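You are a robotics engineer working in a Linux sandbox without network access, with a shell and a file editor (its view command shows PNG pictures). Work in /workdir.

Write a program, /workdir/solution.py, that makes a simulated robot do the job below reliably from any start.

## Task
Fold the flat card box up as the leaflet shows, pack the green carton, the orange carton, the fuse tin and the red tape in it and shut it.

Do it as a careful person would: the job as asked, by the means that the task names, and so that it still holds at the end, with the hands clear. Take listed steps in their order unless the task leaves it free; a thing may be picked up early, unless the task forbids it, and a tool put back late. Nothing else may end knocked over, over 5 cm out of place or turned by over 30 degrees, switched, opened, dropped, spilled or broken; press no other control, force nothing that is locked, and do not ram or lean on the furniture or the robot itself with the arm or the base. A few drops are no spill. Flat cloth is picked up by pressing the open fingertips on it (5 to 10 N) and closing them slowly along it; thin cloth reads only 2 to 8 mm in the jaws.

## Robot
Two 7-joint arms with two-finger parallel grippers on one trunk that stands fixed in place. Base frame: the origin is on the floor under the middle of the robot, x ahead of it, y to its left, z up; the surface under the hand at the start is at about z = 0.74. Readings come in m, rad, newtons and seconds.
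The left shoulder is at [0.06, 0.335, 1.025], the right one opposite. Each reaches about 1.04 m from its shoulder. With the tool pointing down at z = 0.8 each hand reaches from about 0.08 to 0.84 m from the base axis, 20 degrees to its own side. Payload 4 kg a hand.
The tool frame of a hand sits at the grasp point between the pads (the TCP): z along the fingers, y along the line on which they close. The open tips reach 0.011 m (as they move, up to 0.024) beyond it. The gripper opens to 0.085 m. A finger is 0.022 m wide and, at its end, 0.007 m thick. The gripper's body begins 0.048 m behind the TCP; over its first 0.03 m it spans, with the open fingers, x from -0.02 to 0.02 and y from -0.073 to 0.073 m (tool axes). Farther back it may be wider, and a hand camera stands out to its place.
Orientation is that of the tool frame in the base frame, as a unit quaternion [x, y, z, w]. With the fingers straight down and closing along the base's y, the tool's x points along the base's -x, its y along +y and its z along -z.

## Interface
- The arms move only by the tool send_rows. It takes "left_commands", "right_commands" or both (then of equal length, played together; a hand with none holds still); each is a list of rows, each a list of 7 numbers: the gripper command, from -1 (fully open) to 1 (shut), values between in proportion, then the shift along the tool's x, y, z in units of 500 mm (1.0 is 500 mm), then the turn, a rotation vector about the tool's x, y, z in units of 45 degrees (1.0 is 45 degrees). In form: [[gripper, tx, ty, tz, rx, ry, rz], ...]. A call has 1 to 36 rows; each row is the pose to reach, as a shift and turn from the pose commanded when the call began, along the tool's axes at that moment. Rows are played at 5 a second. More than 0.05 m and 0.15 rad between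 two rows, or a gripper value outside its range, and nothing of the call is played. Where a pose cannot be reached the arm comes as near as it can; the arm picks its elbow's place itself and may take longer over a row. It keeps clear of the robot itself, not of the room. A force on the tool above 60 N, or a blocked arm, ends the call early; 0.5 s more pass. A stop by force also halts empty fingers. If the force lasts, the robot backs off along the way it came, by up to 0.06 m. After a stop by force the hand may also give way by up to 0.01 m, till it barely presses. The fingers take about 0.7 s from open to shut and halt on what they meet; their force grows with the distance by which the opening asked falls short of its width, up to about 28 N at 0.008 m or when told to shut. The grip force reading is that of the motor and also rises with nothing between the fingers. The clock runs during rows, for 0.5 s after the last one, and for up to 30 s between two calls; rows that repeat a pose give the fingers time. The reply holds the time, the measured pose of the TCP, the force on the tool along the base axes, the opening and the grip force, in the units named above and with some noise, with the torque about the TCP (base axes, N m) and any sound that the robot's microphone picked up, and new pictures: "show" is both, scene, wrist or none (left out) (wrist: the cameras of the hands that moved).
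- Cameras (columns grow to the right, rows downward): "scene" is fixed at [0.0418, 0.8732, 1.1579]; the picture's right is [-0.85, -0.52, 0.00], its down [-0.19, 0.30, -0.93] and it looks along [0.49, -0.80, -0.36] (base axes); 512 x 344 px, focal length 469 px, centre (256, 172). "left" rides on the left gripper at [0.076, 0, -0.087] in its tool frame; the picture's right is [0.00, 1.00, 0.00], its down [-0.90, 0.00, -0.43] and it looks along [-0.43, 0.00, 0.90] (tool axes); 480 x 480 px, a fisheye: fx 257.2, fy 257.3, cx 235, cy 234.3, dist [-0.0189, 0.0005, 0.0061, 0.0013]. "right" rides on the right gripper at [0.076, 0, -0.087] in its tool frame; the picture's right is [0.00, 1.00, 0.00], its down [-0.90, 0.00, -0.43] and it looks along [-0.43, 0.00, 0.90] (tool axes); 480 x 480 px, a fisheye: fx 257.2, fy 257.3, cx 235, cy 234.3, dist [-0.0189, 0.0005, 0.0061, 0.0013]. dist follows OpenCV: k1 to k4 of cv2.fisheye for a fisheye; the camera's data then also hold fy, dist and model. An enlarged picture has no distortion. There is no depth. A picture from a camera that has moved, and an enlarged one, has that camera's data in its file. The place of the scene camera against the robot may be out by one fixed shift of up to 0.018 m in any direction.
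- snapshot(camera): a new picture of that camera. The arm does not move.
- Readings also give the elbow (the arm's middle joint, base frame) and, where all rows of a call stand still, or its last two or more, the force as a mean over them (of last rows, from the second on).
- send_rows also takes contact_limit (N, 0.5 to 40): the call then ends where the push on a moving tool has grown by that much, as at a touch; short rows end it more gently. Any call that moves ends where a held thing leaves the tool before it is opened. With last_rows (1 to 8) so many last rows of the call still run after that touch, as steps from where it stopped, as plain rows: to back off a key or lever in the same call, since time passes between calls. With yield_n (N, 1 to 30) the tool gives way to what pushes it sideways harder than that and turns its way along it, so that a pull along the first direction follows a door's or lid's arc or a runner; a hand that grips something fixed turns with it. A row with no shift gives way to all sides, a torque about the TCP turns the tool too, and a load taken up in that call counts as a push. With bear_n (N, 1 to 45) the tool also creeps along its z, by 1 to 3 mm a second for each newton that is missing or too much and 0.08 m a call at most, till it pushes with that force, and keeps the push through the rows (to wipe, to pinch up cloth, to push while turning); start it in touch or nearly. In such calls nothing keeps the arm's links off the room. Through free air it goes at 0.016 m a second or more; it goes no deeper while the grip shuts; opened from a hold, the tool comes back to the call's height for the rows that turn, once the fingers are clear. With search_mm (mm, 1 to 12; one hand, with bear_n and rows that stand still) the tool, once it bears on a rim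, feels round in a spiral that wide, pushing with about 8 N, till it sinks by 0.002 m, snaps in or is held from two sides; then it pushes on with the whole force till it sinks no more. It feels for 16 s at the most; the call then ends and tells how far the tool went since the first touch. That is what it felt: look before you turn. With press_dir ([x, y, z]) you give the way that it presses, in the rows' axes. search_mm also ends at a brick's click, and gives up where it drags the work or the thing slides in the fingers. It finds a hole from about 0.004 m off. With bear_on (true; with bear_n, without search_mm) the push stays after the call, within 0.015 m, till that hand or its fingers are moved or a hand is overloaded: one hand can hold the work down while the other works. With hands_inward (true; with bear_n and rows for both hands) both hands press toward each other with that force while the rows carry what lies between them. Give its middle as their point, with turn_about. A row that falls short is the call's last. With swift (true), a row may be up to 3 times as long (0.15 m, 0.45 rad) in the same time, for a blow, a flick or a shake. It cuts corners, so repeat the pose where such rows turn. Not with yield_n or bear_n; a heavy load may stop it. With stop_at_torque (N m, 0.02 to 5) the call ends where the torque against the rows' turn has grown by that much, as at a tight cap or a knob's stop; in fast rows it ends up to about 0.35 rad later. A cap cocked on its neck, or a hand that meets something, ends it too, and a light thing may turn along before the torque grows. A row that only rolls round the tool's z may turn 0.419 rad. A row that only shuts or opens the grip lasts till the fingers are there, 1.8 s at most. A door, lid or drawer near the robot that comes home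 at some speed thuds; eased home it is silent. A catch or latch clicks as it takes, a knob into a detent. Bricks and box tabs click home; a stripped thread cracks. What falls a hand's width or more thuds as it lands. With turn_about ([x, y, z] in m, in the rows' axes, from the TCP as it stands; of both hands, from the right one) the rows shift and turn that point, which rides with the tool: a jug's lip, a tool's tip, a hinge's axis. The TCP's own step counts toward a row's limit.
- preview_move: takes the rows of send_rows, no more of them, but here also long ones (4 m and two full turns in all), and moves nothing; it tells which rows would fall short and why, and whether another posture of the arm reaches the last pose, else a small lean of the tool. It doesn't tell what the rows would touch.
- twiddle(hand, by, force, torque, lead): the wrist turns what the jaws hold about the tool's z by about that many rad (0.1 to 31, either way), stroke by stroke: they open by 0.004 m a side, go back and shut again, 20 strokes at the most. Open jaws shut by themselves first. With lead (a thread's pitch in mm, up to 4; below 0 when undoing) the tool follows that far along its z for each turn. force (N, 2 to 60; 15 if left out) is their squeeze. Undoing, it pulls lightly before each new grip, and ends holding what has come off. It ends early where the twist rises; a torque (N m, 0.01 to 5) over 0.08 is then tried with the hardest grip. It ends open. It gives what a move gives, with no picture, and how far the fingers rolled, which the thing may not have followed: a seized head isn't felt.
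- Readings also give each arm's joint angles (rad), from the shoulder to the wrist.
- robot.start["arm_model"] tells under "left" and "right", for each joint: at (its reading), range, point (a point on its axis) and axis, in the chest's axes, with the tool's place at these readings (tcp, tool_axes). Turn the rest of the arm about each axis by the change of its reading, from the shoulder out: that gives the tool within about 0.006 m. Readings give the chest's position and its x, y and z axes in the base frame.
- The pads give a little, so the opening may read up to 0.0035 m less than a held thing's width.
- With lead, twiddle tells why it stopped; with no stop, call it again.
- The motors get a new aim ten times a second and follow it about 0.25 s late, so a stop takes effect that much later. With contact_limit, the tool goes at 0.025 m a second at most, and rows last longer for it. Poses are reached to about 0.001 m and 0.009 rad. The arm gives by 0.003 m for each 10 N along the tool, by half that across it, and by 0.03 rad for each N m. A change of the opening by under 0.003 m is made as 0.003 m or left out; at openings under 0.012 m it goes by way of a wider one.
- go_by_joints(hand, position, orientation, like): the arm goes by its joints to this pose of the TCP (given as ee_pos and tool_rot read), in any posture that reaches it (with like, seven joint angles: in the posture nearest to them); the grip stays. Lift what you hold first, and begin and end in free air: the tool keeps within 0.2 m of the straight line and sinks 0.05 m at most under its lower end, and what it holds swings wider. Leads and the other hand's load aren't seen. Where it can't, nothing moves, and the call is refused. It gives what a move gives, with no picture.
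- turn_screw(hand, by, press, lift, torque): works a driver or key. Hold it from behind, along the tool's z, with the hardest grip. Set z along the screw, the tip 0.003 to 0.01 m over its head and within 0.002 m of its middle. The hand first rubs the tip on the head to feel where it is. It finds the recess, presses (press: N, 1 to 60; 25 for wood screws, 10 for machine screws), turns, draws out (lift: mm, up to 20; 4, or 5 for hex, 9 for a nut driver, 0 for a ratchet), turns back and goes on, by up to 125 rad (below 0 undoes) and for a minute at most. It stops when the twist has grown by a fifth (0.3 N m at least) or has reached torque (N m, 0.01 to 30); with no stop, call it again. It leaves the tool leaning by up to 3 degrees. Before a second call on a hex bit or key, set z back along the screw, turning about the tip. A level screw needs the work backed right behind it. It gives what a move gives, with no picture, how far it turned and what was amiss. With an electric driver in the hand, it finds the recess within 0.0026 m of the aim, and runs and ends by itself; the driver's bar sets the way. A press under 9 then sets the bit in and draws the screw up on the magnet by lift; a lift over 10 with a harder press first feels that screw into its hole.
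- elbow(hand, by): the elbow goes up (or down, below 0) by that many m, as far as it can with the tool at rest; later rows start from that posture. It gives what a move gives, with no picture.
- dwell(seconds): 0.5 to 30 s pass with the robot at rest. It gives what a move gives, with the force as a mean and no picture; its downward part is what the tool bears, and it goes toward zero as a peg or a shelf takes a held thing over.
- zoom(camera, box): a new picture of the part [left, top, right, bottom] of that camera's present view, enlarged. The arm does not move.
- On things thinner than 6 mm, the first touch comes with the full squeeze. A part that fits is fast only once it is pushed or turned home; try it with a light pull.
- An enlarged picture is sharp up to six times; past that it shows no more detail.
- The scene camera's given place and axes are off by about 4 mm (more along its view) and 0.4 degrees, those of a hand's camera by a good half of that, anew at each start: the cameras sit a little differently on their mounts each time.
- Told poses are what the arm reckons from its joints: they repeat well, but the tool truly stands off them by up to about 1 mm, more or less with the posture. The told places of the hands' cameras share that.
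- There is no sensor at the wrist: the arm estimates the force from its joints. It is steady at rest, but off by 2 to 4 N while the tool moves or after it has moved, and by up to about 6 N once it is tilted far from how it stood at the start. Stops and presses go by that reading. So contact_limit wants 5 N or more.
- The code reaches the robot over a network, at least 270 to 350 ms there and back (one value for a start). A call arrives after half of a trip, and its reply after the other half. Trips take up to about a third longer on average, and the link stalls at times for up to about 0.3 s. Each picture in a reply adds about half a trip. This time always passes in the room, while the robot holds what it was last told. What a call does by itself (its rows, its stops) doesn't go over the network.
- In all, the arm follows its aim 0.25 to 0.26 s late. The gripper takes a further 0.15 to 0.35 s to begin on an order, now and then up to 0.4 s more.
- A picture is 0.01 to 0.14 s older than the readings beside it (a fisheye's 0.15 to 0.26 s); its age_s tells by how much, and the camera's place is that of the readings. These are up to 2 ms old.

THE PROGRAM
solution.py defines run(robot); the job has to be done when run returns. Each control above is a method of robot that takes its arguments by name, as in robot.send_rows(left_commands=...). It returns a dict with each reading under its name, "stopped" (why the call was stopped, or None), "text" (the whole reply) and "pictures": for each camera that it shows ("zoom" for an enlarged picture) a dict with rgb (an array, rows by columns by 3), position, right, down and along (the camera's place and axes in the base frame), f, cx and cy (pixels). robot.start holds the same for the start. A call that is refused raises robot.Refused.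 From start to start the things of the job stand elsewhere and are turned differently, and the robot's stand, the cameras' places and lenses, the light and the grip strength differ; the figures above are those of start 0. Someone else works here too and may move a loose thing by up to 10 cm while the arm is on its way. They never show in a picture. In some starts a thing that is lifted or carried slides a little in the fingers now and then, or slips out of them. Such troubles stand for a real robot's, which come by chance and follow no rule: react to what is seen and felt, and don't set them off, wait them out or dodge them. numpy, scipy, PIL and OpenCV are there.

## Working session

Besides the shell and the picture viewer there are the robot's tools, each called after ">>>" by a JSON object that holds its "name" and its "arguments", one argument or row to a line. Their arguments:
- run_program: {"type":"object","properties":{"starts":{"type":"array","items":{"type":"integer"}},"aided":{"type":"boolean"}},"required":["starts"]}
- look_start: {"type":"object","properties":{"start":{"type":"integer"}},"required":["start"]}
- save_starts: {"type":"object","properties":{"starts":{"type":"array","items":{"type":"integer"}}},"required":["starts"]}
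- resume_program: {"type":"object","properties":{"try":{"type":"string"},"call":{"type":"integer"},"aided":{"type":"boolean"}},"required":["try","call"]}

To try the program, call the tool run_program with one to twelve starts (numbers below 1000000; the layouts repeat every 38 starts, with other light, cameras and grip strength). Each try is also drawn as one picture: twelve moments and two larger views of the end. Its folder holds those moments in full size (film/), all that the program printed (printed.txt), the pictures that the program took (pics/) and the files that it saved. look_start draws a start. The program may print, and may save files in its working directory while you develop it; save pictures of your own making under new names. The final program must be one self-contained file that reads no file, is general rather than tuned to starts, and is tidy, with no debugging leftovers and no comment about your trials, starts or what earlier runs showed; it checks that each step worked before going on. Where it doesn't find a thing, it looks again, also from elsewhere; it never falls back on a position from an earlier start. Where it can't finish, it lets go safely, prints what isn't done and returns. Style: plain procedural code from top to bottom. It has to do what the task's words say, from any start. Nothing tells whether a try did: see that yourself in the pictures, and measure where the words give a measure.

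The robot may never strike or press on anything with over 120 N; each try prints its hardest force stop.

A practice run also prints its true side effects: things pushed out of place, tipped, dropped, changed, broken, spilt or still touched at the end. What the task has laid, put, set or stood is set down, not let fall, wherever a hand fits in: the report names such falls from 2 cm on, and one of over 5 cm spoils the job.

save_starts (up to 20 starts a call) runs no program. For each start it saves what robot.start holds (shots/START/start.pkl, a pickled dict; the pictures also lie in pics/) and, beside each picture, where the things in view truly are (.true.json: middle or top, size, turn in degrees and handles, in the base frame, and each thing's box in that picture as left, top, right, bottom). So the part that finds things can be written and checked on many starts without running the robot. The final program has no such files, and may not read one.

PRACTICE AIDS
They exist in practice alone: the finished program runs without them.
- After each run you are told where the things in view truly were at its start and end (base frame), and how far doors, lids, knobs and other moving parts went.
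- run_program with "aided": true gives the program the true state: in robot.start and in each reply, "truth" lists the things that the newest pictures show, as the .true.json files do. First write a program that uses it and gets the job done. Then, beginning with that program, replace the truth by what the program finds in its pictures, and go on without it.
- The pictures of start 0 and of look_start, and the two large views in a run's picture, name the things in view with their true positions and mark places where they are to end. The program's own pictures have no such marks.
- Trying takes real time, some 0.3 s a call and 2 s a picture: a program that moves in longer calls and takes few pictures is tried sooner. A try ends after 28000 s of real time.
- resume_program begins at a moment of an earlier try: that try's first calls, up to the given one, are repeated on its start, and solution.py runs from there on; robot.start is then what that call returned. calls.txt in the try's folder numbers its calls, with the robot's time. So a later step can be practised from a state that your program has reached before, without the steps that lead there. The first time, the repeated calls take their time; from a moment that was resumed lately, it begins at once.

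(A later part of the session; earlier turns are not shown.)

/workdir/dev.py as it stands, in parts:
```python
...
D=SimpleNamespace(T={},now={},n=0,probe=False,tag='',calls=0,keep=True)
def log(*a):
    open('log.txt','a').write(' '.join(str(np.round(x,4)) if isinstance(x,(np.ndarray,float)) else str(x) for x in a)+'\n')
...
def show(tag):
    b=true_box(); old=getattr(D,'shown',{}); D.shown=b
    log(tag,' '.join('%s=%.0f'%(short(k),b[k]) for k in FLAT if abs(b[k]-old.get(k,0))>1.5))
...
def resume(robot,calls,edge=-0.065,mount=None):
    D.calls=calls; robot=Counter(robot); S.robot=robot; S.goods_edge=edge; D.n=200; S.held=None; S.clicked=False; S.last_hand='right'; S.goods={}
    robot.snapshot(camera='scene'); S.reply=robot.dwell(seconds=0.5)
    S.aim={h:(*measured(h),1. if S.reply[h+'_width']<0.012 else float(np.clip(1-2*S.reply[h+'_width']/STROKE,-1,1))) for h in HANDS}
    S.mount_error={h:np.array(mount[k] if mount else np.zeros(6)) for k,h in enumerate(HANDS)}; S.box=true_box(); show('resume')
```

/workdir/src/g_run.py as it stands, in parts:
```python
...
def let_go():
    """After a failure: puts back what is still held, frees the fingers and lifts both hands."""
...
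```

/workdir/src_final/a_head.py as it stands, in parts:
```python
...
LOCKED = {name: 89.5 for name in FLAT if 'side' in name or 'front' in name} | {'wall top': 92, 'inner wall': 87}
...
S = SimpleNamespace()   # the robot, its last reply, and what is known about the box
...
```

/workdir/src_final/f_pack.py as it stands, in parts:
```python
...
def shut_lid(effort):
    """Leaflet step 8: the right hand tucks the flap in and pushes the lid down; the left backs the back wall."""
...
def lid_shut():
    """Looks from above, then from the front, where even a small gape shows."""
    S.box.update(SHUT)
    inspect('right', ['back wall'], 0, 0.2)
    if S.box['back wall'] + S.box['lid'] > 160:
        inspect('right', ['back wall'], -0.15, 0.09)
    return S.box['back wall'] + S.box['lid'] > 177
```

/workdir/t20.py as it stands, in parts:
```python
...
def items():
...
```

```bash
cd /workdir; cat src/d_motion.py src/e_fold.py; cat mont.py; cat dev.py | head -120; cat x7.py
```

```text
# ---------------------------------------------------------------- motion

def measured(hand):
    return np.array(S.reply[hand + '_ee_pos']), Rotation.from_quat(S.reply[hand + '_tool_rot']).as_matrix()


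def other(hand):
    return HANDS[hand == 'left']


def lean(toward, angle, camera_way):
    """Tool axes with the fingers down, the wrist leant toward a level direction and the camera on one side."""
    z = -rising(unit(toward), 90 - angle)
    x = unit(camera_way - z * (camera_way @ z))
    return np.column_stack([x, np.cross(z, x), z])


def jaw_way(axes, toward):
    """The line on which the jaws close, pointing roughly this way."""
    return axes[:, 1] * np.sign(axes[:, 1] @ toward)


def pose(point, axes, opening=0., squeeze=False):
    """The hand's aim (TCP, axes, grip) that has the middle between the fingertips at a point."""
    beyond = np.sqrt(0.0575 ** 2 - (opening / 2 - 0.0055) ** 2) - 0.0332
    return point - axes[:, 2] * beyond, axes, 1. if squeeze else 1 - 2 * opening / STROKE


def shifted(aim, by):
    return (aim[0] + by, *aim[1:])


def within_reach(hand, point, axes):
    """These tool axes, leant toward or away from the shoulder as far as it takes to reach a point."""
    for _ in range(25):
        span = point - axes[:, 2] * WRIST - SHOULDER[hand]
        too_far = np.linalg.norm(span) - np.clip(np.linalg.norm(span), *REACH)
        axes = turn(np.cross(span, UP), np.sign(too_far)) @ axes
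    return axes


def blend(a, b, share):
    swing = Rotation.from_matrix(a[1].T @ b[1]).as_rotvec()
    return a[0] + (b[0] - a[0]) * share, a[1] @ Rotation.from_rotvec(swing * share).as_matrix(), b[2]


def row_for(start, aim):
    swing = Rotation.from_matrix(start[1].T @ aim[1]).as_rotvec()
    return [float(v) for v in (aim[2], *(aim[0] - start[0]) @ start[1] / 0.5, *swing / (np.pi / 4))]


def move_hands(paths, step=0.04, swing=0.13, rest=0, carrying=False, **options):
    """Moves hands through lists of aims of equal length. Tells whether a touch ended the move."""
    rows, S.last_hand = [{hand: S.aim[hand] for hand in paths}], list(paths)[-1]
    for aims in zip(*paths.values()):
        start, aims = rows[-1], dict(zip(paths, aims))
        count = max(max(np.linalg.norm(aim[0] - start[hand][0]) / step,
                        Rotation.from_matrix(start[hand][1].T @ aim[1]).magnitude() / swing)
                    for hand, aim in aims.items())
        rows += [{hand: blend(start[hand], aim, share) for hand, aim in aims.items()}
                 for share in np.linspace(0, 1, int(count) + 2)[1:]]
    rows = rows[1:] + rows[-1:] * rest
    while rows:
        commands = {hand + '_commands': [row_for(S.aim[hand], row[hand]) for row in rows[:36]] for hand in paths}
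        S.reply = S.robot.send_rows(**commands, **options)
        stopped, text = S.reply['stopped'] or '', S.reply['text']
        at_row = re.search(r'row (\d+)', stopped)
        played = min(int(at_row.group(1)) if at_row else 36, len(rows))
        S.aim.update(rows[played - 1])
        rows, S.clicked = rows[played:], S.clicked or 'click' in text
        shortfalls = [float(gap) for gap in re.findall(r'short by ([\d.]+) m', text)]
        if stopped or shortfalls or 'bear_n' in options:
            for hand in paths:
                settle(hand)
        require(max(shortfalls, default=0) < 0.015, 'a pose is out of reach')
        if 'left the tool' in stopped:
            if carrying:
                raise Failed('the thing slipped out of the fingers')
        elif stopped:
            if 'contact_limit' in options:
                return True
            raise Failed(stopped)
    return False


def move(hand, *aims, **options):
    return move_hands({hand: aims}, **options)


def press(hand, newtons, rows, aside=0., **options):
    """Presses straight down from where the hand is."""
    aim = shifted(S.aim[hand], aside)
    move(hand, aim, rest=rows, bear_n=newtons, press_dir=list(-UP @ aim[1]), **options)


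def settle(hand):
    """In free air: takes the hand's measured pose as the one that its next rows start from."""
    S.aim[hand] = (*measured(hand), S.aim[hand][2])


def rise(hand, height, **options):
    gap = TABLE + height - S.aim[hand][0][2]
    if gap > 0.003:
        move(hand, shifted(S.aim[hand], UP * gap), rest=1, **options)
        settle(hand)


def heading(way):
    return np.degrees(np.arctan2(way[1], way[0]))


def roll_to(hand, aim):
    """The turn about the vertical that brings a hand to an aim and leaves its last joint far from its stops."""
    def twist(point, axes, grip):
        return heading(axes[:, 0]) - heading(point - axes[:, 2] * WRIST - SHOULDER[hand])

    joint = -OWN_SIDE[hand][1] * np.degrees(S.reply[hand + '_joint angles'][6])
    turns = np.round((joint + twist(*aim) - twist(*S.aim[hand])) / 360)
    return heading(aim[1][:, 0]) - heading(S.aim[hand][1][:, 0]) - 360 * turns


def travel(goals, height=0.13, **options):
    """Takes hands up, then across to above their goals, rolling the way that their wrists allow."""
    paths = {}
    for hand, (point, axes, grip) in goals.items():
        rise(hand, height, **options)
        roll = roll_to(hand, (point, axes, grip))
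        above = np.array([*point[:2], max(point[2], TABLE + height)])
        ways = [(blend(S.aim[hand], (above, turn(UP, -roll) @ axes, grip), share), share)
                for share in (0.25, 0.5, 0.75, 1)]
        paths[hand] = [(aim[0], turn(UP, roll * share) @ aim[1], grip) for aim, share in ways]
    move_hands(paths, rest=1, **options)
    for hand in goals:
        settle(hand)


def set_jaws(hand, opening):
    move(hand, (*S.aim[hand][:2], 1 - 2 * opening / STROKE), rest=4)


def tuck_elbow():
    """Swings the right elbow inward, since the room's wall is close on that side. The hand must be in free air."""
    joints = S.reply['right_joint angles']
    if joints[2] < 0.3:
        try:
            S.reply = S.robot.go_by_joints(
                hand='right', position=S.reply['right_ee_pos'], orientation=S.reply['right_tool_rot'],
                like=[1., 0.6, 0.9, 1.5, -0.4, 1.3, joints[6]])
        except S.robot.Refused:
            S.reply = S.robot.elbow(hand='right', by=0.2)
        settle('right')


def overhead(hand, spot, roll=None):
    """The aim from which a hand's camera looks down on the table under a spot."""
    way = OWN_SIDE[hand] if roll is None else level(roll)
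    point = spot - way * 0.035
    return pose(point, within_reach(hand, point, lean(way, 0, way)), STROKE)


def parked(hand, y):
    """Where a hand waits while the other works at this y."""
    y = max(y + OWN_SIDE[hand][1] * 0.33, min(-0.3, y - 0.27))
    return pose(np.array([0.45, y, TABLE + 0.24]), lean(OWN_SIDE[hand], 5, OWN_SIDE[hand]), STROKE)


def hover(hand, spot, roll=None, height=0.13):
    """Takes a hand's camera over a spot; the other hand goes out of the way."""
    y = S.box['y'] if S.box else spot[1]
    travel({other(hand): parked(other(hand), y), hand: overhead(hand, spot, roll)}, height)
    tuck_elbow()


# ---------------------------------------------------------------- looking

def take_view(hand):
    return make_view(hand, S.robot.snapshot(camera=hand)['pictures'][hand])


def find_blank(views):
    """Whether these pictures show the flat blank anywhere on the table."""
    box = refine(search({**FLAT, 'x': 0.5, 'y': 0.08, 'yaw': 0}, views, 0.26), views)
    found = max(support(box, view) for view in views) > 0.5
    S.box = box if found else None
    return found


def calibrate():
    """Looks at the blank with each camera turned four ways, to learn how the cameras sit on their mounts."""
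    views = []
    for hand, y, order in (('left', max(S.box['y'], 0), 1), ('right', min(S.box['y'], 0.1), -1)):
        for roll, height in ((270, 0.2), (330, 0.12), (390, 0.2), (450, 0.12))[::order]:
            hover(hand, np.array([np.clip(S.box['x'], 0.42, 0.54), y, TABLE + height]), roll, 0.1)
            views.append(take_view(hand))
    S.box = refine(S.box, views, calibrate=True)
    return min(support(S.box, view) for view in views) > 0.6


def survey():
    """Finds the blank and the goods."""
    for spot in (None, (0.48, 0.1), (0.45, 0.25), (0.5, -0.05)):
        S.box, S.mount_error = None, {hand: np.zeros(6) for hand in HANDS}
        if spot:
            hover('left', np.array([*spot, TABLE + 0.27]))
        views = [take_view('left')] if spot else [make_view(hand, S.robot.start['pictures'][hand]) for hand in HANDS]
        if find_blank(views) and calibrate():
            break
    else:
        raise Failed('the flat box is not to be seen')
    note_goods(make_view('right', S.robot.start['pictures']['right']))
    for name in GOODS:
        if name not in S.goods:
            find_good(name)
    S.goods_edge = max(good.foot[1] for good in S.goods.values()) + 0.07


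def look_at_box(hand, panels=()):
    """Finds the box in a new picture, and how these panels are folded. Gives the picture, or None if it fails."""
    view = take_view(hand)
    box, sure = fit_box(S.box, view, panels)
    if sure < 0.7:
        moved, sure_moved = fit_box(search(S.box, [view], 0.2), view, panels)
        if sure_moved > max(sure + 0.1, 0.55):
            box, sure = moved, sure_moved
    if sure < 0.45:
        return None
    S.box = {**box, 'yaw': (box['yaw'] + 180) % 360 - 180}
    return view


def box_stayed(hand):
    """Takes a last look before a hand goes down, and tells whether the box is still where it was."""
    before = S.box
    require(look_at_box(hand), 'the box is not where it was')
    gap = np.hypot(S.box['x'] - before['x'], S.box['y'] - before['y']) + abs(S.box['yaw'] - before['yaw']) / 600
    if gap < 0.01:
        S.box = before
    return gap < 0.01


def inspect(hand, panels=(), y=0., height=0.13):
    """Looks at the box from above; from higher up and with the other camera if need be."""
    for hand, height in ((hand, height), (hand, 0.25), (other(hand), 0.25)):
        hover(hand, box_point(0, y, height + 0.02), height=min(height, 0.2))
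        view = look_at_box(hand, panels)
        if view:
            return view
    raise Failed('the box is not to be seen')


def note_goods(view):
    """Notes the goods that a picture shows and gives their names. Faint ones count only where last seen."""
    seen = {name: good for name, good in spot_goods(view).items() if good.score > CLEAR
            or name in S.goods and np.linalg.norm((good.foot - S.goods[name].foot)[:2]) < 0.015}
    S.goods.update(seen)
    return set(seen)


def find_good(name):
    """Looks for one of the goods from place after place until it shows clearly, and notes the best match."""
    y, matches = min(S.box['y'], 0.1), []
    for x, y, roll in ((0.45, y - 0.22, 360), (0.52, y - 0.03, 270), (0.4, -0.3, 420), (0.56, -0.25, 300),
                       (0.38, y, 330), (0.58, y, 390)):
        hover('right', np.array([x, y, TABLE + 0.2]), roll)
        matches += [good for key, good in spot_goods(take_view('right')).items() if key == name]
        if matches and matches[-1].score > CLEAR:
            break
    require(matches, f'the {name} is not to be seen')
    S.goods[name] = max(matches, key=lambda good: good.score)


# ---------------------------------------------------------------- folding

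def hold_down(holder, x, y, against=(0, 0)):
    """One hand presses the blank onto the table, braced against the push that the other will give."""
    side = OWN_SIDE[holder]
    axes, spot = lean(side, 25, side), box_point(x, y, CARD)
    waiting = pose(spot - side * 0.17 + UP * 0.13, lean(side, -5, -side), STROKE)
    travel({holder: pose(spot + UP * 0.11, axes), other(holder): waiting})
    require(box_stayed(holder), 'the box has moved')
    move(holder, pose(box_point(x, y, CARD + 0.006), axes))
    press(holder, 27, 7, bear_on=True)
    strain = (np.array(S.reply[holder + '_ft_force']) - 3 * box_way(*against)) * (1, 1, 0)
    press(holder, 27, 3, strain * 0.0006, bear_on=True)


def pry_up(hand, hinge, way, length, camera_way, effort):
    """Bends a flat panel up by pushing on its edge with the pad of one open finger."""
    axes = lean(way, 5, camera_way)
    pad = jaw_way(axes, way) * STROKE / 2

    def at(out, up):
        return pose(hinge + way * out + UP * up - pad, axes, STROKE)

    def pad_place():
        point, now = measured(hand)
        return point + jaw_way(now, way) * STROKE / 2 + now[:, 2] * 0.011 - hinge

    travel({hand: at(length + 0.009, 0.08)})
    move(hand, at(length + 0.009, 0.006), rest=1)
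    move(hand, at(length + 0.009, -0.003), step=0.002, contact_limit=6)
    table = np.clip(pad_place()[2] - 0.0005, -0.002, 0.0003) - 0.0004 * effort
    move(hand, at(length - 0.007, table), step=0.003, rest=3)
    bite = 0.0085 + 0.002 * effort
    radius = pad_place() @ way - bite
    move(hand, *(at(radius * cos(a), table + (radius + 0.55 * bite) * sin(a)) for a in np.linspace(0, 55, 10)),
         step=0.004, rest=1)
    move(hand, at((length + 0.004) * cos(55), (length + 0.002) * sin(55)), at(length + 0.012, length * 0.9),
         step=0.006)
    move(hand, at(length + 0.012, 0.05), rest=1)


def fold_over(hand, hinge, way, length, camera_way, tilt, top, newtons):
    """Gets the shut fingers under a raised panel and folds it past where it is to stay, as card springs back."""
    outside = hinge + way * (length + 0.012)
    axes = within_reach(hand, outside + way * 0.007, lean(way, tilt, camera_way))
    back = jaw_way(axes, way)

    def at(point):
        return pose(point + back * 0.0065, axes)

    def on(angle):
        along, normal = rising(way, angle), rising(way, angle - 90)
        point = hinge + (UP + normal) * CARD / 2 + along * length
        point += np.interp(angle, (110, 150), (0.011, 0.005)) * (axes[:, 2] if normal @ axes[:, 2] > 0 else -along)
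        point += normal * 0.013 * max(0, -back @ normal)
        return at(np.array([*point[:2], max(point[2], TABLE + 0.005)]))

    move(hand, at(outside + UP * 0.06), rest=3)
    move(hand, at(outside + UP * 0.005), rest=1)
    move(hand, *map(on, np.linspace(18, top, 18)), step=0.01)
    if newtons:
        probe('top')
        press(hand, newtons, 20)
        probe('pressed')
        S.aim[hand] = shifted(S.aim[hand], -UP * newtons * 0.0004)
    free = 0.55 * top - 8
    move(hand, *map(on, np.linspace(top, free, 6)), shifted(on(free), UP * 0.04), step=0.015)


def fold_panel(worker, name, along, tilt, top, newtons, effort):
    """Folds up a panel that lies at the rim of the blank, working `along` its crease from the box's middle."""
    _, (x, y), crease, outline = PANELS[name]
    length = max(np.dot(outline, (x, y))) - crease
    mine = OWN_SIDE[worker][1]
    if x:
        hold_down(other(worker), -0.02 * x, along - 0.045 * mine, (-x, 0))
        hinge, camera_way = box_point(x * crease, along), box_way(0, mine)
    else:
        hold_down(other(worker), 0, crease - 0.1, (0, -y))
        hinge, camera_way = box_point(along, y * crease), box_way(1, 0)
< truncated lines 354-436 >
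...   travel({hand: on(first)}, 0.11)
    move(hand, on(first))
    move(hand, *map(on, np.linspace(first, top, 22)), step=0.012, rest=1)
    probe('ear')
    move(hand, *map(on, np.linspace(top, 70, 6)), shifted(on(70), UP * 0.06), step=0.02)


def fold_ears(end, top, enough, effort):
    """Leaflet step 3: the two ears at one end in, pushed to `top` so that they stay at `enough` degrees."""
    worker = 'left' if end == 'back' else 'right'
    hold_down(other(worker), 0, -0.028 * ENDS[end])
    for side in ('right', 'left'):
        if not effort or S.box[f'{side} {end} ear'] < enough + 3:
            push_ear(worker, side, end, top + 5 * effort)


def ears_in(end, top, enough):
    ears = [f'{side} {end} ear' for side in SIDES]
    inspect('left' if end == 'back' else 'right', ears)
    return min(S.box[ear] for ear in ears) >= enough


def crease_front(effort):
    """Rolls the inner wall over with the shut fingers, so that it keeps a bend at the top of the front wall."""
    hold_down('left', 0, 0.025, (0, 0.7))
    out, across = box_way(0, -1), box_way(1, 0)
    hinge = box_point(0, -0.0815)

    def at(point, tilt):
        axes = lean(out, tilt, across)
        return pose(np.array([*point[:2], max(point[2], TABLE + 0.006)]) + jaw_way(axes, out) * 0.0065, axes)

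    def on(wall, roll, radius):
        return (hinge + UP * CARD / 2 + rising(out, wall) * 0.045 + rising(out, wall + max(roll - 20, 0)) * 0.006
                + rising(out, wall + roll) * radius + rising(out, wall + roll - 90) * CARD / 2)

    if S.box['wall top'] < 20:
        pry_up('right', box_point(0, -0.1295), out, 0.0483, across, effort)
    move('right', at(hinge + out * 0.11 + UP * 0.06, 20), rest=3)
    move('right', at(hinge + out * 0.11, 20), rest=1)
    move('right', *(at(on(8 * t, 15 + 60 * t, 0.044) - rising(out, 70) * 0.009, 20) for t in np.linspace(0, 1, 8)),
         step=0.01)
    move('right', *(at(on(8, 80 + 55 * t, 0.031), 20 - 15 * t) for t in np.linspace(0, 1, 9)), step=0.006, rest=1)
    probe('roll')
    move('right', at(on(8, 100, 0.031), 10), at(on(8, 60, 0.033), 20), at(hinge + out * 0.085 + UP * 0.06, 20),
         step=0.012)


def front_creased():
    inspect('right', ['front wall'], -0.04)
    return S.box['wall top'] > 48


def jaws_at(inward, height, tilt, opening, squeeze=False):
    """The right hand astride the front wall, with the tip of its outer pad at this place from the wall's crease."""
    axes = lean(box_way(0, -1), tilt, box_way(1, 0))
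    point = box_point(0, inward - 0.0815, height) + jaw_way(axes, box_way(0, 1)) * opening / 2
    return pose(point, axes, opening, squeeze)


def astride(height, tilt, opening, squeeze=False):
    """As jaws_at, with the outer pad against the standing front wall."""
    return jaws_at(-CARD / 2 - (0.047 - height) * sin(-tilt), height, tilt, opening, squeeze)


def roll_front():
    """Raises the front wall with one finger while the other folds the inner wall down inside it.

    The wall is raised twice: first by its top corner, so that the fingertip then gets under its face.
    """
    def raising(angle, radius):
        return jaws_at(-radius * cos(angle), radius * sin(angle), 25 + angle / 3.6, STROKE)

    def following(angle, sink=0.):
        inward = 0.006 + 0.036 * sin(angle) + CARD / 2 * (1 + cos(angle))
        inner = 0.0463 - 0.036 * cos(angle) + CARD / 2 * sin(angle)
        outer = min(0.031, inner)
        return jaws_at(-CARD / 2, outer - sink, np.degrees(np.arctan2(inner - outer, inward)),
                       np.hypot(inward, inner - outer))

    rise('right', 0.12)
    move('right', jaws_at(-0.085, 0.1, 25, STROKE), rest=3)
    settle('right')
    require(not move('right', jaws_at(-0.08, 0.035, 25, STROKE), jaws_at(-0.065, 0.007, 25, STROKE), step=0.01,
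                     contact_limit=12), 'the inner wall is in the way')
    move('right', jaws_at(-0.048, 0.005, 25, STROKE), *(raising(a, 0.04) for a in np.linspace(20, 90, 8)), step=0.006)
    move('right', *(raising(a, 0.058) for a in (75, 55, 35, 15)), step=0.012, rest=1)
    probe('back')
    move('right', *(raising(a, 0.031) for a in np.linspace(30, 90, 7)), step=0.006, rest=1)
    probe('up')
    move('right', *(jaws_at(0, 0.031, 50, opening) for opening in np.linspace(STROKE, 0.05, 5)), rest=2)
    move('right', *map(following, np.linspace(125, 90, 6)))
    probe('d3')
    move('right', *(following(a, (90 - a) / 7000) for a in np.linspace(90, 55, 8)), rest=1)
    probe('d4')
    move('right', *(astride(0.022 - 0.014 * t, -7 * t, 0.038 - 0.008 * t) for t in np.linspace(0, 1, 8)), rest=1)
    probe('d5')
    move('right', astride(0.014, -7, 0.027, True), rest=4)
    probe('d6')


def pinch_front(effort):
    """Pinches the doubled wall and rocks it, which draws the inner wall's tabs into their slots."""
    for tilt, opening in ((0, 0.009), (-6, 0.011), (-14 - 2 * effort, 0.015)):
        move('right', astride(0.014, tilt, opening, True), swing=0.03, rest=2)
        probe('tilt%d' % tilt)
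    move('right', astride(0.014, 0, 0.009, True), swing=0.05)
    require(S.reply['right_width'] < 0.014, 'the inner wall did not go down')
    set_jaws('right', 0.03)


def seat_front():
    """Presses the top of the rolled front wall down, which drives the tabs home."""
    axes = lean(box_way(0, -1), 0, box_way(1, 0))
    rise('right', 0.11)
    move('right', pose(box_point(0, -0.0765, 0.08), axes), rest=3)
    move('right', pose(box_point(0, -0.0765, 0.054), axes))
    press('right', 22, 10)


def lock_front(effort):
    """Leaflet steps 4 and 5: the front wall up, rolled over the ears, and its tabs into the slots."""
    hold_down('left', 0, 0.025, (0, 0.7))
    if front_stands():
        move('right', jaws_at(-0.012, 0.09, 0, 0.036), rest=3)
        require(not move('right', jaws_at(-0.012, 0.014, 0, 0.036), step=0.01, contact_limit=10),
                'the fingers met the front wall from above')
    else:
        S.clicked = False
        roll_front()
    pinch_front(effort)
    seat_front()


def front_stands():
    return abs(S.box['front wall'] - 90) < 8 and S.box['wall top'] + S.box['inner wall'] > 170


def front_locked():
    inspect('right', ['front wall'])
    locked = front_stands() and S.clicked
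    if locked:
        S.box.update(LOCKED)
    return locked


def fold_wing(side, effort):
    """Leaflet step 7: a wing of the lid in."""
    fold_panel('left', side + ' lid wing', 0.215, 10, 160, 15 + 6 * effort, effort)


def wing_in(side):
    inspect('left', [side + ' lid wing'], 0.2)
    return S.box[side + ' lid wing'] > 88


def fold_flap(effort):
    """Leaflet step 7: the lid's flap, creased only lightly so that its spring will hold the lid shut."""
    fold_panel('left', 'lid flap', 0, 20, 97, 0, effort)


def flap_creased():
    inspect('left', ['lid flap'], 0.2)
    return S.box['lid flap'] > 35


def behind_lid(wall, lid, tilt, depth):
    """The left fingertips on the outside of the lid, `depth` from its front crease."""
    back = box_way(0, 1)
    axes, normal = lean(back, tilt, back), rising(back, wall + lid - 90)
    point = (box_point(0, 0.0815, CARD / 2) + rising(back, wall) * 0.0445 + rising(back, wall + lid) * 0.152
             - rising(back, max(wall + lid, 90 - tilt)) * depth)
    point += normal * (CARD / 2 + 0.022 * max(0, -axes[:, 0] @ normal))
    return pose(point + axes[:, 0] * 0.011, axes)


def get_behind_lid(aim):
    outside = shifted(aim, box_way(0, 0.05))
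    travel({'left': outside}, 0.2)
    move('left', outside, aim)


def raise_back(effort):
    """Leaflet step 6: the back wall up. The lid is lifted by a wing, so that the fingers get under it."""
    hold_down('right', 0, -0.03)
    across, back, hinge = box_way(1, 0), box_way(0, 1), box_point(0, 0.0815, CARD / 2)

    def on_wing(angle, opening, clear=0.):
        slant, swing = turn(back, S.box['left lid wing'] - 90), turn(across, angle)
        axes = slant @ lean(back, 25, back)
        point = back * 0.14 - across * 0.0925 + slant @ UP * 0.014 - axes[:, 2] * clear
        return pose(hinge + swing @ point, swing @ axes, opening)

    if S.box['back wall'] < 12:
        travel({'left': on_wing(0, 0.035, 0.06)})
        move('left', on_wing(0, 0.035, 0.05), on_wing(0, 0.035))
        move('left', on_wing(0, 0), rest=4)
        move('left', *(on_wing(a, 0) for a in (*np.linspace(0, 50, 10), 40, 30, 22)), step=0.015)
        move('left', on_wing(22, 0.035), rest=3)
        move('left', on_wing(22, 0.035, 0.06))
        probe('lifted')
    get_behind_lid(behind_lid(12, 0, 45, 0.025))
    move('left', *(behind_lid(a, 0, 45, 0.045 - (a - 20) / 3500) for a in np.linspace(20, 93, 22)), step=0.012, rest=1)
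    probe('raised')
    move('left', *(behind_lid(a, 0, 45, 0.025) for a in np.linspace(90, 30, 8)), step=0.03)
    move('left', shifted(S.aim['left'], back * 0.05))


def back_raised():
    inspect('right', ['back wall'], 0.05, 0.2)
    return S.box['back wall'] > 24
import sys,glob
from PIL import Image,ImageDraw
out=sys.argv[1]; cols=int(sys.argv[2]); fs=sys.argv[3:]
ims=[Image.open(f).convert('RGB') for f in fs]
w=max(i.width for i in ims);h=max(i.height for i in ims)
M=Image.new('RGB',(w*cols,h*((len(ims)+cols-1)//cols)))
for k,(i,f) in enumerate(zip(ims,fs)):
    ImageDraw.Draw(i).text((2,2),f.split('/')[-1],fill=(255,255,0))
    M.paste(i,((k%cols)*w,(k//cols)*h))
M.save(out)


# ======== development only
import pickle,time
D=SimpleNamespace(T={},now={},n=0,probe=False,tag='',calls=0,keep=True)
def log(*a):
    open('log.txt','a').write(' '.join(str(np.round(x,4)) if isinstance(x,(np.ndarray,float)) else str(x) for x in a)+'\n')
def absorb(r):
    if r.get('truth'): D.now={t['name'].replace('flat card box ',''):t for t in r['truth']}; D.T.update(D.now)
def true_box():
    T=D.now; b=D.T['flat card box']; x,y=b['centre'][:2]; yaw=b['yaw']
    if all(k in T for k in ('left side','right side','front wall','back wall')):
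        p=[np.array(T[k]['pivot']) for k in ('left side','right side','front wall','back wall')]
        x,y=np.mean(p+[b['centre']],0)[:2]; e=unit(p[1]-p[0]); f=unit(p[3]-p[2]); yaw=np.degrees(np.arctan2(e[1]-f[0],e[0]+f[1]))
    return dict(x=x,y=y,yaw=yaw,**{k:D.T[k]['now'] if k in D.T else 0 for k in FLAT})
def short(k): return ''.join(w[0] for w in k.split()).upper() if ' ' in k else k
def berr():
    t=true_box(); return 'e(%.1f,%.1f,%.1f)'%((S.box['x']-t['x'])*1e3,(S.box['y']-t['y'])*1e3,(S.box['yaw']-t['yaw']+180)%360-180)
def show(tag):
    b=true_box(); old=getattr(D,'shown',{}); D.shown=b
    log(tag,' '.join('%s=%.0f'%(short(k),b[k]) for k in FLAT if abs(b[k]-old.get(k,0))>1.5))
def probe(tag):
    if not D.probe: return
    S.robot.snapshot(camera='scene'); h=S.last_hand
    p,R=measured(h); q=(p+R[:,2]*0.024-box_point(0,0))@turn(UP,S.box['yaw'])*1e3
    show('   .%s%s F%s w%.1f tip%s'%(tag,berr(),np.round(S.reply[h+'_ft_force']).astype(int),S.reply[h+'_width']*1e3,np.round(q).astype(int)))
def take_view(hand):
    pic=S.robot.snapshot(camera=hand)['pictures'][hand]; D.n+=1
    if D.keep: pickle.dump(dict(hand=hand,pic=pic,truth=true_box(),T=D.T,seen=list(D.now),prior=S.box,tag=D.tag,mount=S.mount_error),open('look%03d.pkl'%D.n,'wb'))
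    return make_view(hand,pic)
_fb=fit_box
def fit_box(box,view,panels):
    r=_fb(box,view,panels); D.sure.append('%.2f'%r[1]); return r
_lb=look_at_box
def look_at_box(hand,panels=()):
    D.sure=[]; v=_lb(hand,panels); t=true_box()
    names=[n for p in panels for n in states(S.box,p)[-1]]
    log('  look%d'%D.n,hand[0],'/'.join(D.sure),berr() if v else 'NOT SEEN','(%.3f,%.3f,%.0f)'%(t['x'],t['y'],t['yaw']) if not panels else '',' '.join('%s%.0f/%.0f'%(short(k),S.box[k],t[k]) for k in names))
    return v
_sg=spot_goods
def spot_goods(view):
    seen=_sg(view); o=[]
    for k,g in seen.items():
        t=D.T.get(k)
        if t: e=(g.foot-(*t['centre'][:2],t['foot_top_z'][0]))*1e3; o.append('%s%.2f(%.0f,%.0f,%.0f%s)%s'%(k[0].upper(),g.score,*e,';%.0f'%((g.yaw-t['yaw']+90)%180-90) if 'carton' in k else '','' if k in D.now else '?'))
    log('  goods%d'%D.n,*o,*['%s-tilt%d'%(k[0].upper(),D.T[k]['tilt']) for k in GOODS if k in D.T and D.T[k]['tilt']>3]); return seen
_cal=calibrate
def calibrate():
    r=_cal(); log('cal',r,berr(),*[np.round(e,1).tolist() for e in S.mount_error.values()]); return r
_mh=move_hands
def move_hands(paths,**k):
    try: return _mh(paths,**k)
    finally:
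        extra=[l for l in S.reply['text'].split('\n') if not l.startswith(('left_','right_','chest','clock')) and 'joints allow' not in l and 'stops so far' not in l and 'changed by as much' not in l and 'left the tool' not in l and l.strip() and not ('contact_limit' in k and 'stop' in l.lower())]
        e=S.reply['right_elbow'][1]; q=[S.reply[h+'_joint angles'][6] for h in HANDS]
        if e<-0.385 or max(np.abs(q))>2.95: log('     elbow',e,q)
        if extra: log('     >',' | '.join(extra)[:200])
_te=tuck_elbow
def tuck_elbow():
    a=S.reply['right_joint angles'][2],S.reply['right_elbow'][1]; c=D.calls; _te()
    if D.calls>c: log('     tuck',a,'->',S.reply['right_joint angles'][2],S.reply['right_elbow'][1])
_lo=lower
def lower(aim,by):
    r=_lo(aim,by); log('   touch %.1f'%(r*1e3),'F',S.reply['right_ft_force'][2],'w%.1f f%.0f'%(S.reply['right_width']*1e3,S.reply['right_finger_force'])); return r
_tk=take
def take(name):
    r=_tk(name); log('   took',r[1] or '','w%.1f f%.0f'%(S.reply['right_width']*1e3,S.reply['right_finger_force']),'roll %.0f'%(heading(S.aim['right'][1][:,0])%360)); return r
_F=Failed.__init__
def _init(s,*a): log('  FAILED',*a,'call',D.calls); _F(s,*a)
Failed.__init__=_init
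_do=do
def do(act,done,*what):
    D.tag=act.__name__; log(act.__name__,*what,'call',D.calls)
    def done2(*w):
        r=done(*w)
        if not r: log('  NOT DONE call',D.calls)
        return r
    _do(act,done2,*what)
class Counter:
    def __init__(s,r): s.r=r; s.start=r.start; s.Refused=r.Refused; absorb(r.start)
    def __getattr__(s,k):
        def f(**a):
            D.calls+=1; r=getattr(s.r,k)(**a); absorb(r); return r
        return f
_run=run
def run(robot):
    _run(Counter(robot)); show('end')
def resume(robot,calls,edge=-0.065,mount=None):
    D.calls=calls; robot=Counter(robot); S.robot=robot; S.goods_edge=edge; D.n=200; S.held=None; S.clicked=False; S.last_hand='right'; S.goods={}
    robot.snapshot(camera='scene'); S.reply=robot.dwell(seconds=0.5)
    S.aim={h:(*measured(h),1. if S.reply[h+'_width']<0.012 else float(np.clip(1-2*S.reply[h+'_width']/STROKE,-1,1))) for h in HANDS}
    S.mount_error={h:np.array(mount[k] if mount else np.zeros(6)) for k,h in enumerate(HANDS)}; S.box=true_box(); show('resume')
def run(robot):
    resume(robot,266,-0.13,[[1.1, 1.0, 1.0, 0.0, 0.1, 0.1],[0.4, 1.3, 0.7, 0.1, -0.1, -0.1]])
    S.box.update(LOCKED); S.goods_edge=S.box['y']-0.135
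    for n in GOODS:
        if n not in S.goods: find_good(n)
    note_goods(take_view('right'))
    try: pack_goods()
    except Failed as e: let_go()
    show('end')
```

```bash
cd /workdir; python3 - <<'E'
from PIL import Image, ImageDraw
names=['412','419','442','449','473','476','482','505','528']
W=480
im=Image.new('RGB',(W*3,W*3))
for i,n in enumerate(names):
    p=Image.open(f'runs/069_start770/pics/{n}_right.png').convert('RGB')
    ImageDraw.Draw(p).text((5,5),n,fill=(255,255,0))
    im.paste(p.resize((W,W)),((i%3)*W,(i//3)*W))
im.save('m770.png')
E
```

```text
(no output)
```

View /workdir/m770.png

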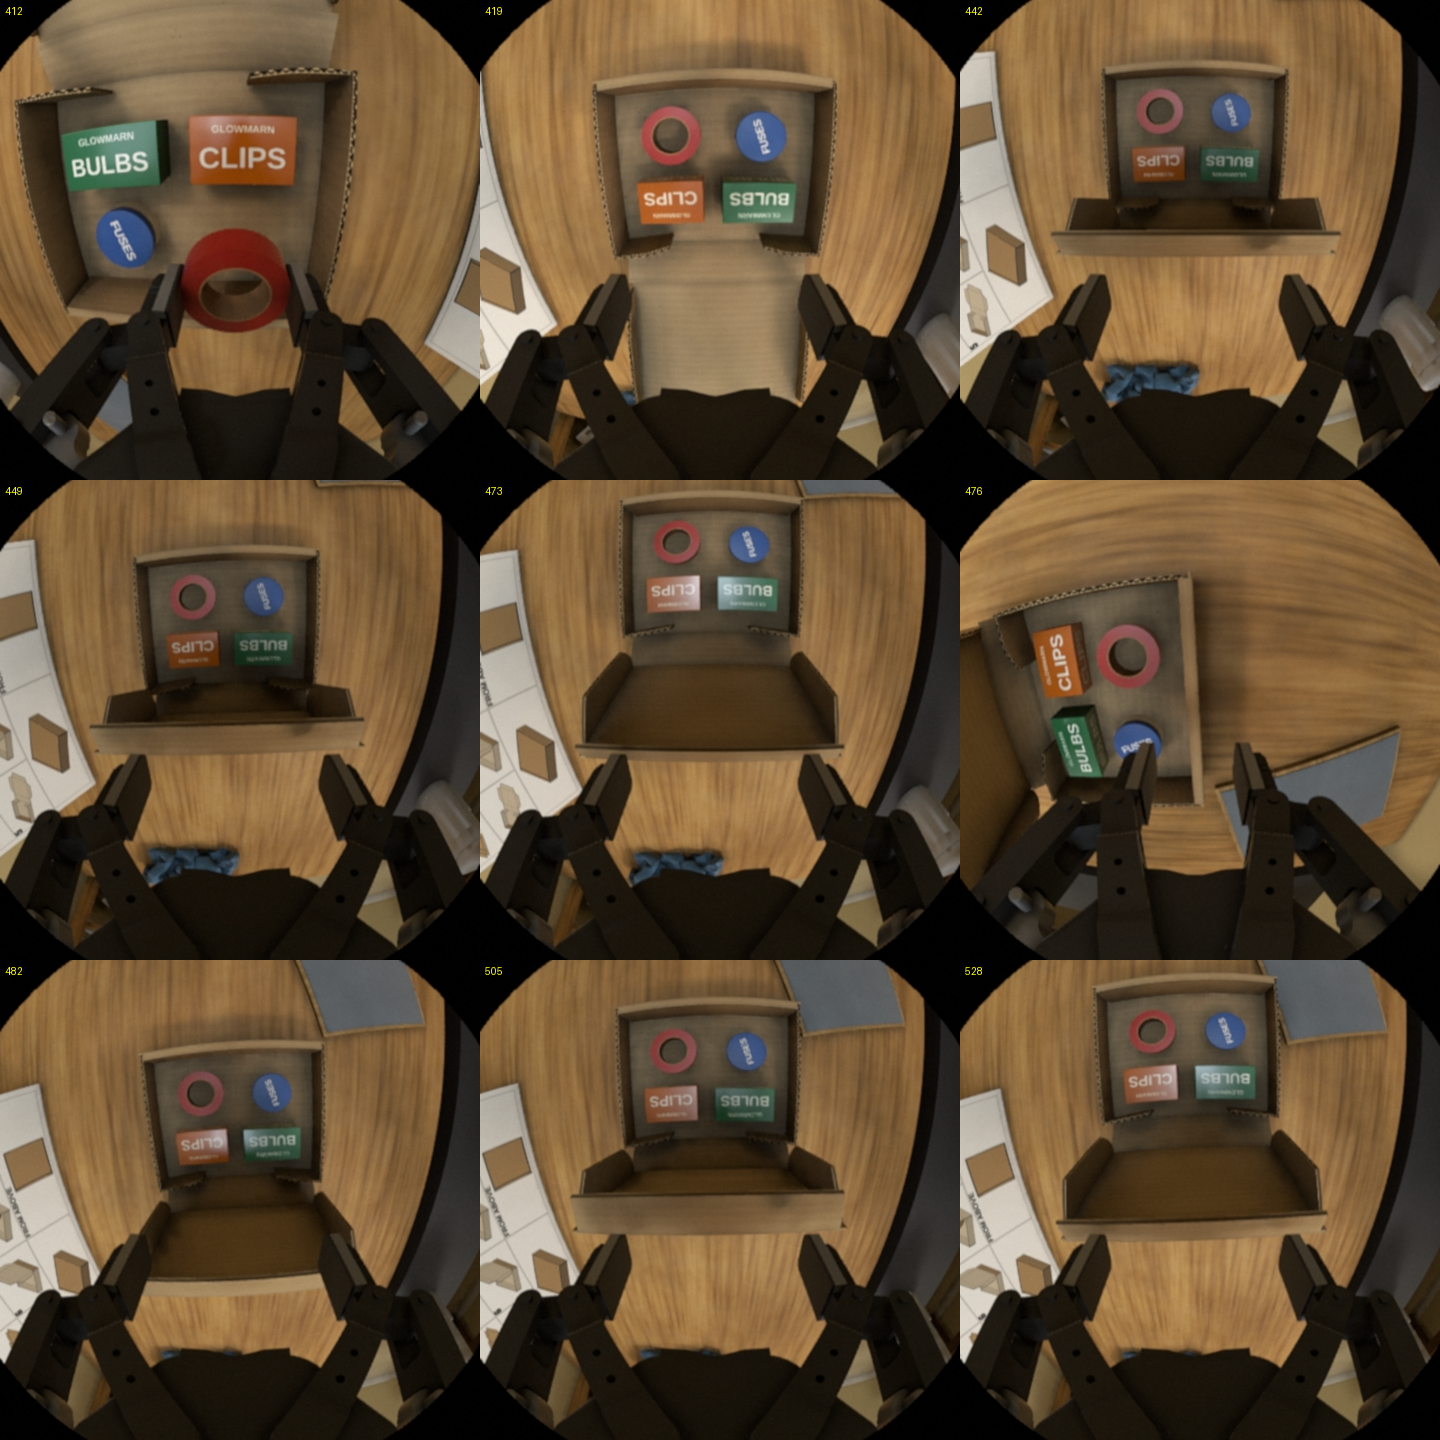

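```bash
cd /workdir; cat mk.sh final.sh brief.sh; sed -n '/^def fold_panel/,/^def fold_ears/p' src/e_fold.py; cp solution.py solution_run069.py
```

```text
#!/bin/bash
cd /workdir; cat src/*.py "$@" > solution.py; python3 -m py_compile solution.py && wc -l solution.py
#!/bin/bash
cd /workdir; cat src/*.py | grep -v "^ *probe(" > solution.py; python3 -m py_compile solution.py && wc -l solution.py; awk 'length>120{print "long",NR}' solution.py
#!/bin/bash
# troubles and end state of each start of a run
for d in /workdir/runs/$1_start*; do echo "== ${d##*_}: $(cat $d/printed.txt | tail -1)"; awk '/^[a-z]/{step=$1" "$2} /FAILED|NOT DONE|NOT SEEN|elbow|tilt/{print "  ["step"]"substr($0,2,110)} /^end/{print "  "$0}' $d/log.txt | head -${2:-12}; done
def fold_panel(worker, name, along, tilt, top, newtons, effort):
    """Folds up a panel that lies at the rim of the blank, working `along` its crease from the box's middle."""
    _, (x, y), crease, outline = PANELS[name]
    length = max(np.dot(outline, (x, y))) - crease
    mine = OWN_SIDE[worker][1]
    if x:
        hold_down(other(worker), -0.02 * x, along - 0.045 * mine, (-x, 0))
        hinge, camera_way = box_point(x * crease, along), box_way(0, mine)
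    else:
        hold_down(other(worker), 0, crease - 0.1, (0, -y))
        hinge, camera_way = box_point(along, y * crease), box_way(1, 0)
    if S.box[name] < 30:
        pry_up(worker, hinge, box_way(x, y), length, camera_way, effort + 1)
    fold_over(worker, hinge, box_way(x, y), length, camera_way, tilt, top, newtons)


def side_worker():
    """The hand that can best work on a side wall, as the blank lies."""
    return 'left' if S.box['yaw'] < 8 else 'right'


def fold_side(side, effort):
    """Leaflet step 2: a side wall up."""
    worker = side_worker()
    fold_panel(worker, side + ' side', 0.025 * OWN_SIDE[worker][1], 10, 155, 24 + 6 * effort, effort)


def side_stands(side):
    inspect(side_worker(), [side + ' side'])
    return S.box[side + ' side'] > 82


def slide_box(hand, grasp, camera_way, route):
    """Pinches a standing wall at a point of the box frame and slides the box through places (x, y, yaw)."""
    def at(height, opening):
        return pose(box_point(*grasp, height), lean(box_way(*camera_way), 0, box_way(*camera_way)), opening)

    travel({hand: at(0.1, 0.04), other(hand): parked(other(hand), S.box['y'])})
    require(box_stayed(hand), 'the box has moved')
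    move(hand, at(0.07, 0.04), rest=1)
    require(not move(hand, at(0.018, 0.04), step=0.01, contact_limit=10), 'the fingers met the wall from above')
    move(hand, at(0.018, 0), rest=4)
    require(S.reply[hand + '_width'] > 0.0005, 'the fingers missed the wall')
    path, here = [], np.array([S.box[key] for key in ('x', 'y', 'yaw')])
    for place in route:
        for x, y, yaw in np.linspace(here, place, 2 + int(abs(place[2] - here[2]) / 5))[1:]:
            S.box.update(x=x, y=y, yaw=yaw)
            path.append(at(0.019, 0))
        here = place
    move(hand, *path, at(0.018, 0), step=0.015, swing=0.06, rest=1)
    set_jaws(hand, 0.04)
    inspect(hand)


def place_box():
    """Once a wall stands to hold it by, keeps the box where both hands reach it, its front toward the goods.

    With its front wall up it goes nearer to the goods, which makes room for the work on its lid.
    """
    def is_there():
        return np.hypot(S.box['x'] - WORK_X, S.box['y'] - y) < 0.02 and abs(S.box['yaw']) < 6

    standing = [side for side in SIDES if S.box[side + ' side'] > 75]
    front_up = S.box['front wall'] > 80
    y = max(S.goods_edge + 0.135, 0.04) if front_up else np.clip(S.goods_edge + 0.215, 0.09, 0.15)
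    if not standing or S.box['back wall'] > 50 or is_there():
        return
    if front_up:
        slide_box('right', (0, -0.0785), (1, 0), [(WORK_X, y, 0)])
    else:
        hand, turning = side_worker(), (min(S.box['x'] - 0.02, WORK_X), max(y, S.box['y'] - 0.04))
        slide_box(hand, (SIDES[standing[0]] * 0.0965, 0), (0, OWN_SIDE[hand][1]),
                  [(*turning, S.box['yaw']), (*turning, 0), (WORK_X, y, 0)])
    require(is_there(), 'the box is not where the hands can work on it')


def push_ear(hand, side, end, top):
    """Sweeps the shut fingers round a corner of the box, folding the ear there in.

    Only the fingertips touch at the end, low down, so that the side wall is not bent outward.
    """
    x, y = SIDES[side], ENDS[end]
    first = S.box[f'{side} {end} ear'] - 30
    outside = within_reach(hand, box_point(x * 0.15, y * 0.11), lean(box_way(0, y), 5, box_way(0, y)))

    def on(angle):
        share = np.clip((angle - 60) / 80, 0, 1)
        axes = blend((0, outside), (0, lean(box_way(-3 * x, y), 15, box_way(0, y)), 0), share)[1]
        normal = box_way(x * cos(angle), y * sin(angle))
        clearance = abs(normal @ axes[:, 0]) * 0.011 + abs(normal @ axes[:, 1]) * (0.01 - 0.003 * share) + CARD / 2
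        touch = box_point(x * (0.0965 - 0.036 * sin(angle)), y * (0.0785 + 0.036 * cos(angle)), 0.009)
        return pose(touch + normal * clearance, axes)

    travel({hand: on(first)}, 0.11)
    move(hand, on(first))
    move(hand, *map(on, np.linspace(first, top, 22)), step=0.012, rest=1)
    probe('ear')
    move(hand, *map(on, np.linspace(top, 70, 6)), shifted(on(70), UP * 0.06), step=0.02)


def fold_ears(end, top, enough, effort):
```

```bash
cd /workdir; cat > x8.py <<'E'
def run(robot):
    resume(robot,365,-0.13)
    S.goods_edge=S.box['y']-0.135
    log('true',{k:round(float(v),3) for k,v in S.box.items()})
    S.box.update(LOCKED)
    D.probe=True
    try: shut_lid(0)
    except Failed as e: let_go()
    show('after')
    log(lid_shut())
    show('end')
E
./mk.sh dev.py x8.py
```

```text
1464 solution.py
```

>>> {"name": "resume_program", "arguments": {
  "try": "069_start770",
  "call": 365,
  "aided": true
}}

```text
start 770: the program ran to its end; ended at 922 s after 31 calls; force stops 0; side effects: none; picture: runs/070_start770/film.png
truly, at the start (base frame, m): flat card box middle [0.431, 0.107, 0.741], turned 38.0 degrees; green carton middle [0.426, -0.366, 0.765], turned -72.0 degrees; flat card box inside top [0.43, 0.108, 0.743], turned 38.0 degrees; orange carton middle [0.346, -0.392, 0.763], turned -72.0 degrees; fuse tin middle [0.39, -0.255, 0.761], turned -162.0 degrees; red tape middle [0.31, -0.281, 0.76], turned -162.0 degrees; flat card box left front ear middle [0.402, -0.05, 0.741], turned to -0.0 degrees (shut 90.0, open 0.0); flat card box left side middle [0.336, 0.034, 0.741], turned to 0.0 degrees (shut 90.0, open 0.0); flat card box front wall middle [0.494, 0.024, 0.741], turned to -0.0 degrees (shut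 90.0, open 0.0); flat card box wall top middle [0.51, 0.004, 0.741], turned to -0.0 degrees (shut 90.0, open 0.0); flat card box inner wall middle [0.526, -0.016, 0.741], turned to 0.0 degrees (shut 90.0, open 0.0); flat card box left back ear middle [0.273, 0.117, 0.741], turned to 0.0 degrees (shut 90.0, open 0.0); flat card box back wall middle [0.367, 0.19, 0.741], turned to -0.0 degrees (shut 90.0, open 0.0); small goods board middle [0.367, -0.321, 0.745], turned -162.0 degrees; flat card box right front ear middle [0.59, 0.095, 0.741], turned to -0.0 degrees (shut 90.0, open 0.0); flat card box right side middle [0.525, 0.18, 0.741], turned to 0.0 degrees (shut 90.0, open 0.0)
truly, at the end (base frame, m): flat card box middle [0.512, 0.01, 0.741], turned 1.0 degrees; green carton middle [0.473, 0.042, 0.757], turned 1.0 degrees; flat card box inside top [0.512, 0.011, 0.743], turned 1.0 degrees; orange carton middle [0.553, 0.042, 0.755], turned 1.0 degrees; fuse tin middle [0.472, -0.018, 0.753], turned -72.0 degrees; red tape middle [0.552, -0.019, 0.752], turned -72.0 degrees; flat card box lid flap middle [0.512, 0.056, 0.936], turned to 21.2 degrees (shut 90.0, open 0.0); flat card box lid middle [0.511, 0.093, 0.85], turned to 56.0 degrees (shut 90.0, open 0.0); flat card box left lid wing middle [0.421, 0.075, 0.847], turned to 97.0 degrees (shut 90.0, open 0.0); flat card box right lid wing middle [0.601, 0.077, 0.847], turned to 98.1 degrees (shut 90.0, open 0.0); flat card box back wall middle [0.511, 0.105, 0.76], turned to 53.3 degrees (shut 90.0, open 0.0); flat card box left back ear middle [0.44, 0.088, 0.764], turned to 88.6 degrees (shut 90.0, open 0.0); flat card box right back ear middle [0.582, 0.089, 0.764], turned to 88.7 degrees (shut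 90.0, open 0.0); flat card box wall top middle [0.513, -0.069, 0.786], turned to 93.3 degrees (shut 90.0, open 0.0); flat card box left side middle [0.415, 0.009, 0.764], turned to 89.6 degrees (shut 90.0, open 0.0); flat card box right side middle [0.609, 0.011, 0.764], turned to 89.6 degrees (shut 90.0, open 0.0)
truly, parts that move: flat card box left front ear turns from 90 (shut) to 0 (open) degrees: -0 at the start, -78.5 to 164.3 on the way, 89.6 at the end; flat card box left side turns from 90 (shut) to 0 (open) degrees: 0 at the start, 0 to 160.8 on the way, 89.6 at the end; flat card box front wall turns from 90 (shut) to 0 (open) degrees: -0 at the start, -0.1 to 90.6 on the way, 89.4 at the end; flat card box wall top turns from 90 (shut) to 0 (open) degrees: -0 at the start, -0 to 117.6 on the way, 93.3 at the end; flat card box inner wall turns from 90 (shut) to 0 (open) degrees: 0 at the start, 0 to 110 on the way, 85.8 at the end; flat card box left back ear turns from 90 (shut) to 0 (open) degrees: 0 at the start, -78.4 to 172 on the way, 88.6 at the end; flat card box back wall turns from 90 (shut) to 0 (open) degrees: -0 at the start, -0.1 to 90.8 on the way, 53.3 at the end; flat card box right front ear turns from 90 (shut) to 0 (open) degrees: -0 at the start, -78.4 to 164 on the way, 89.6 at the end
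```

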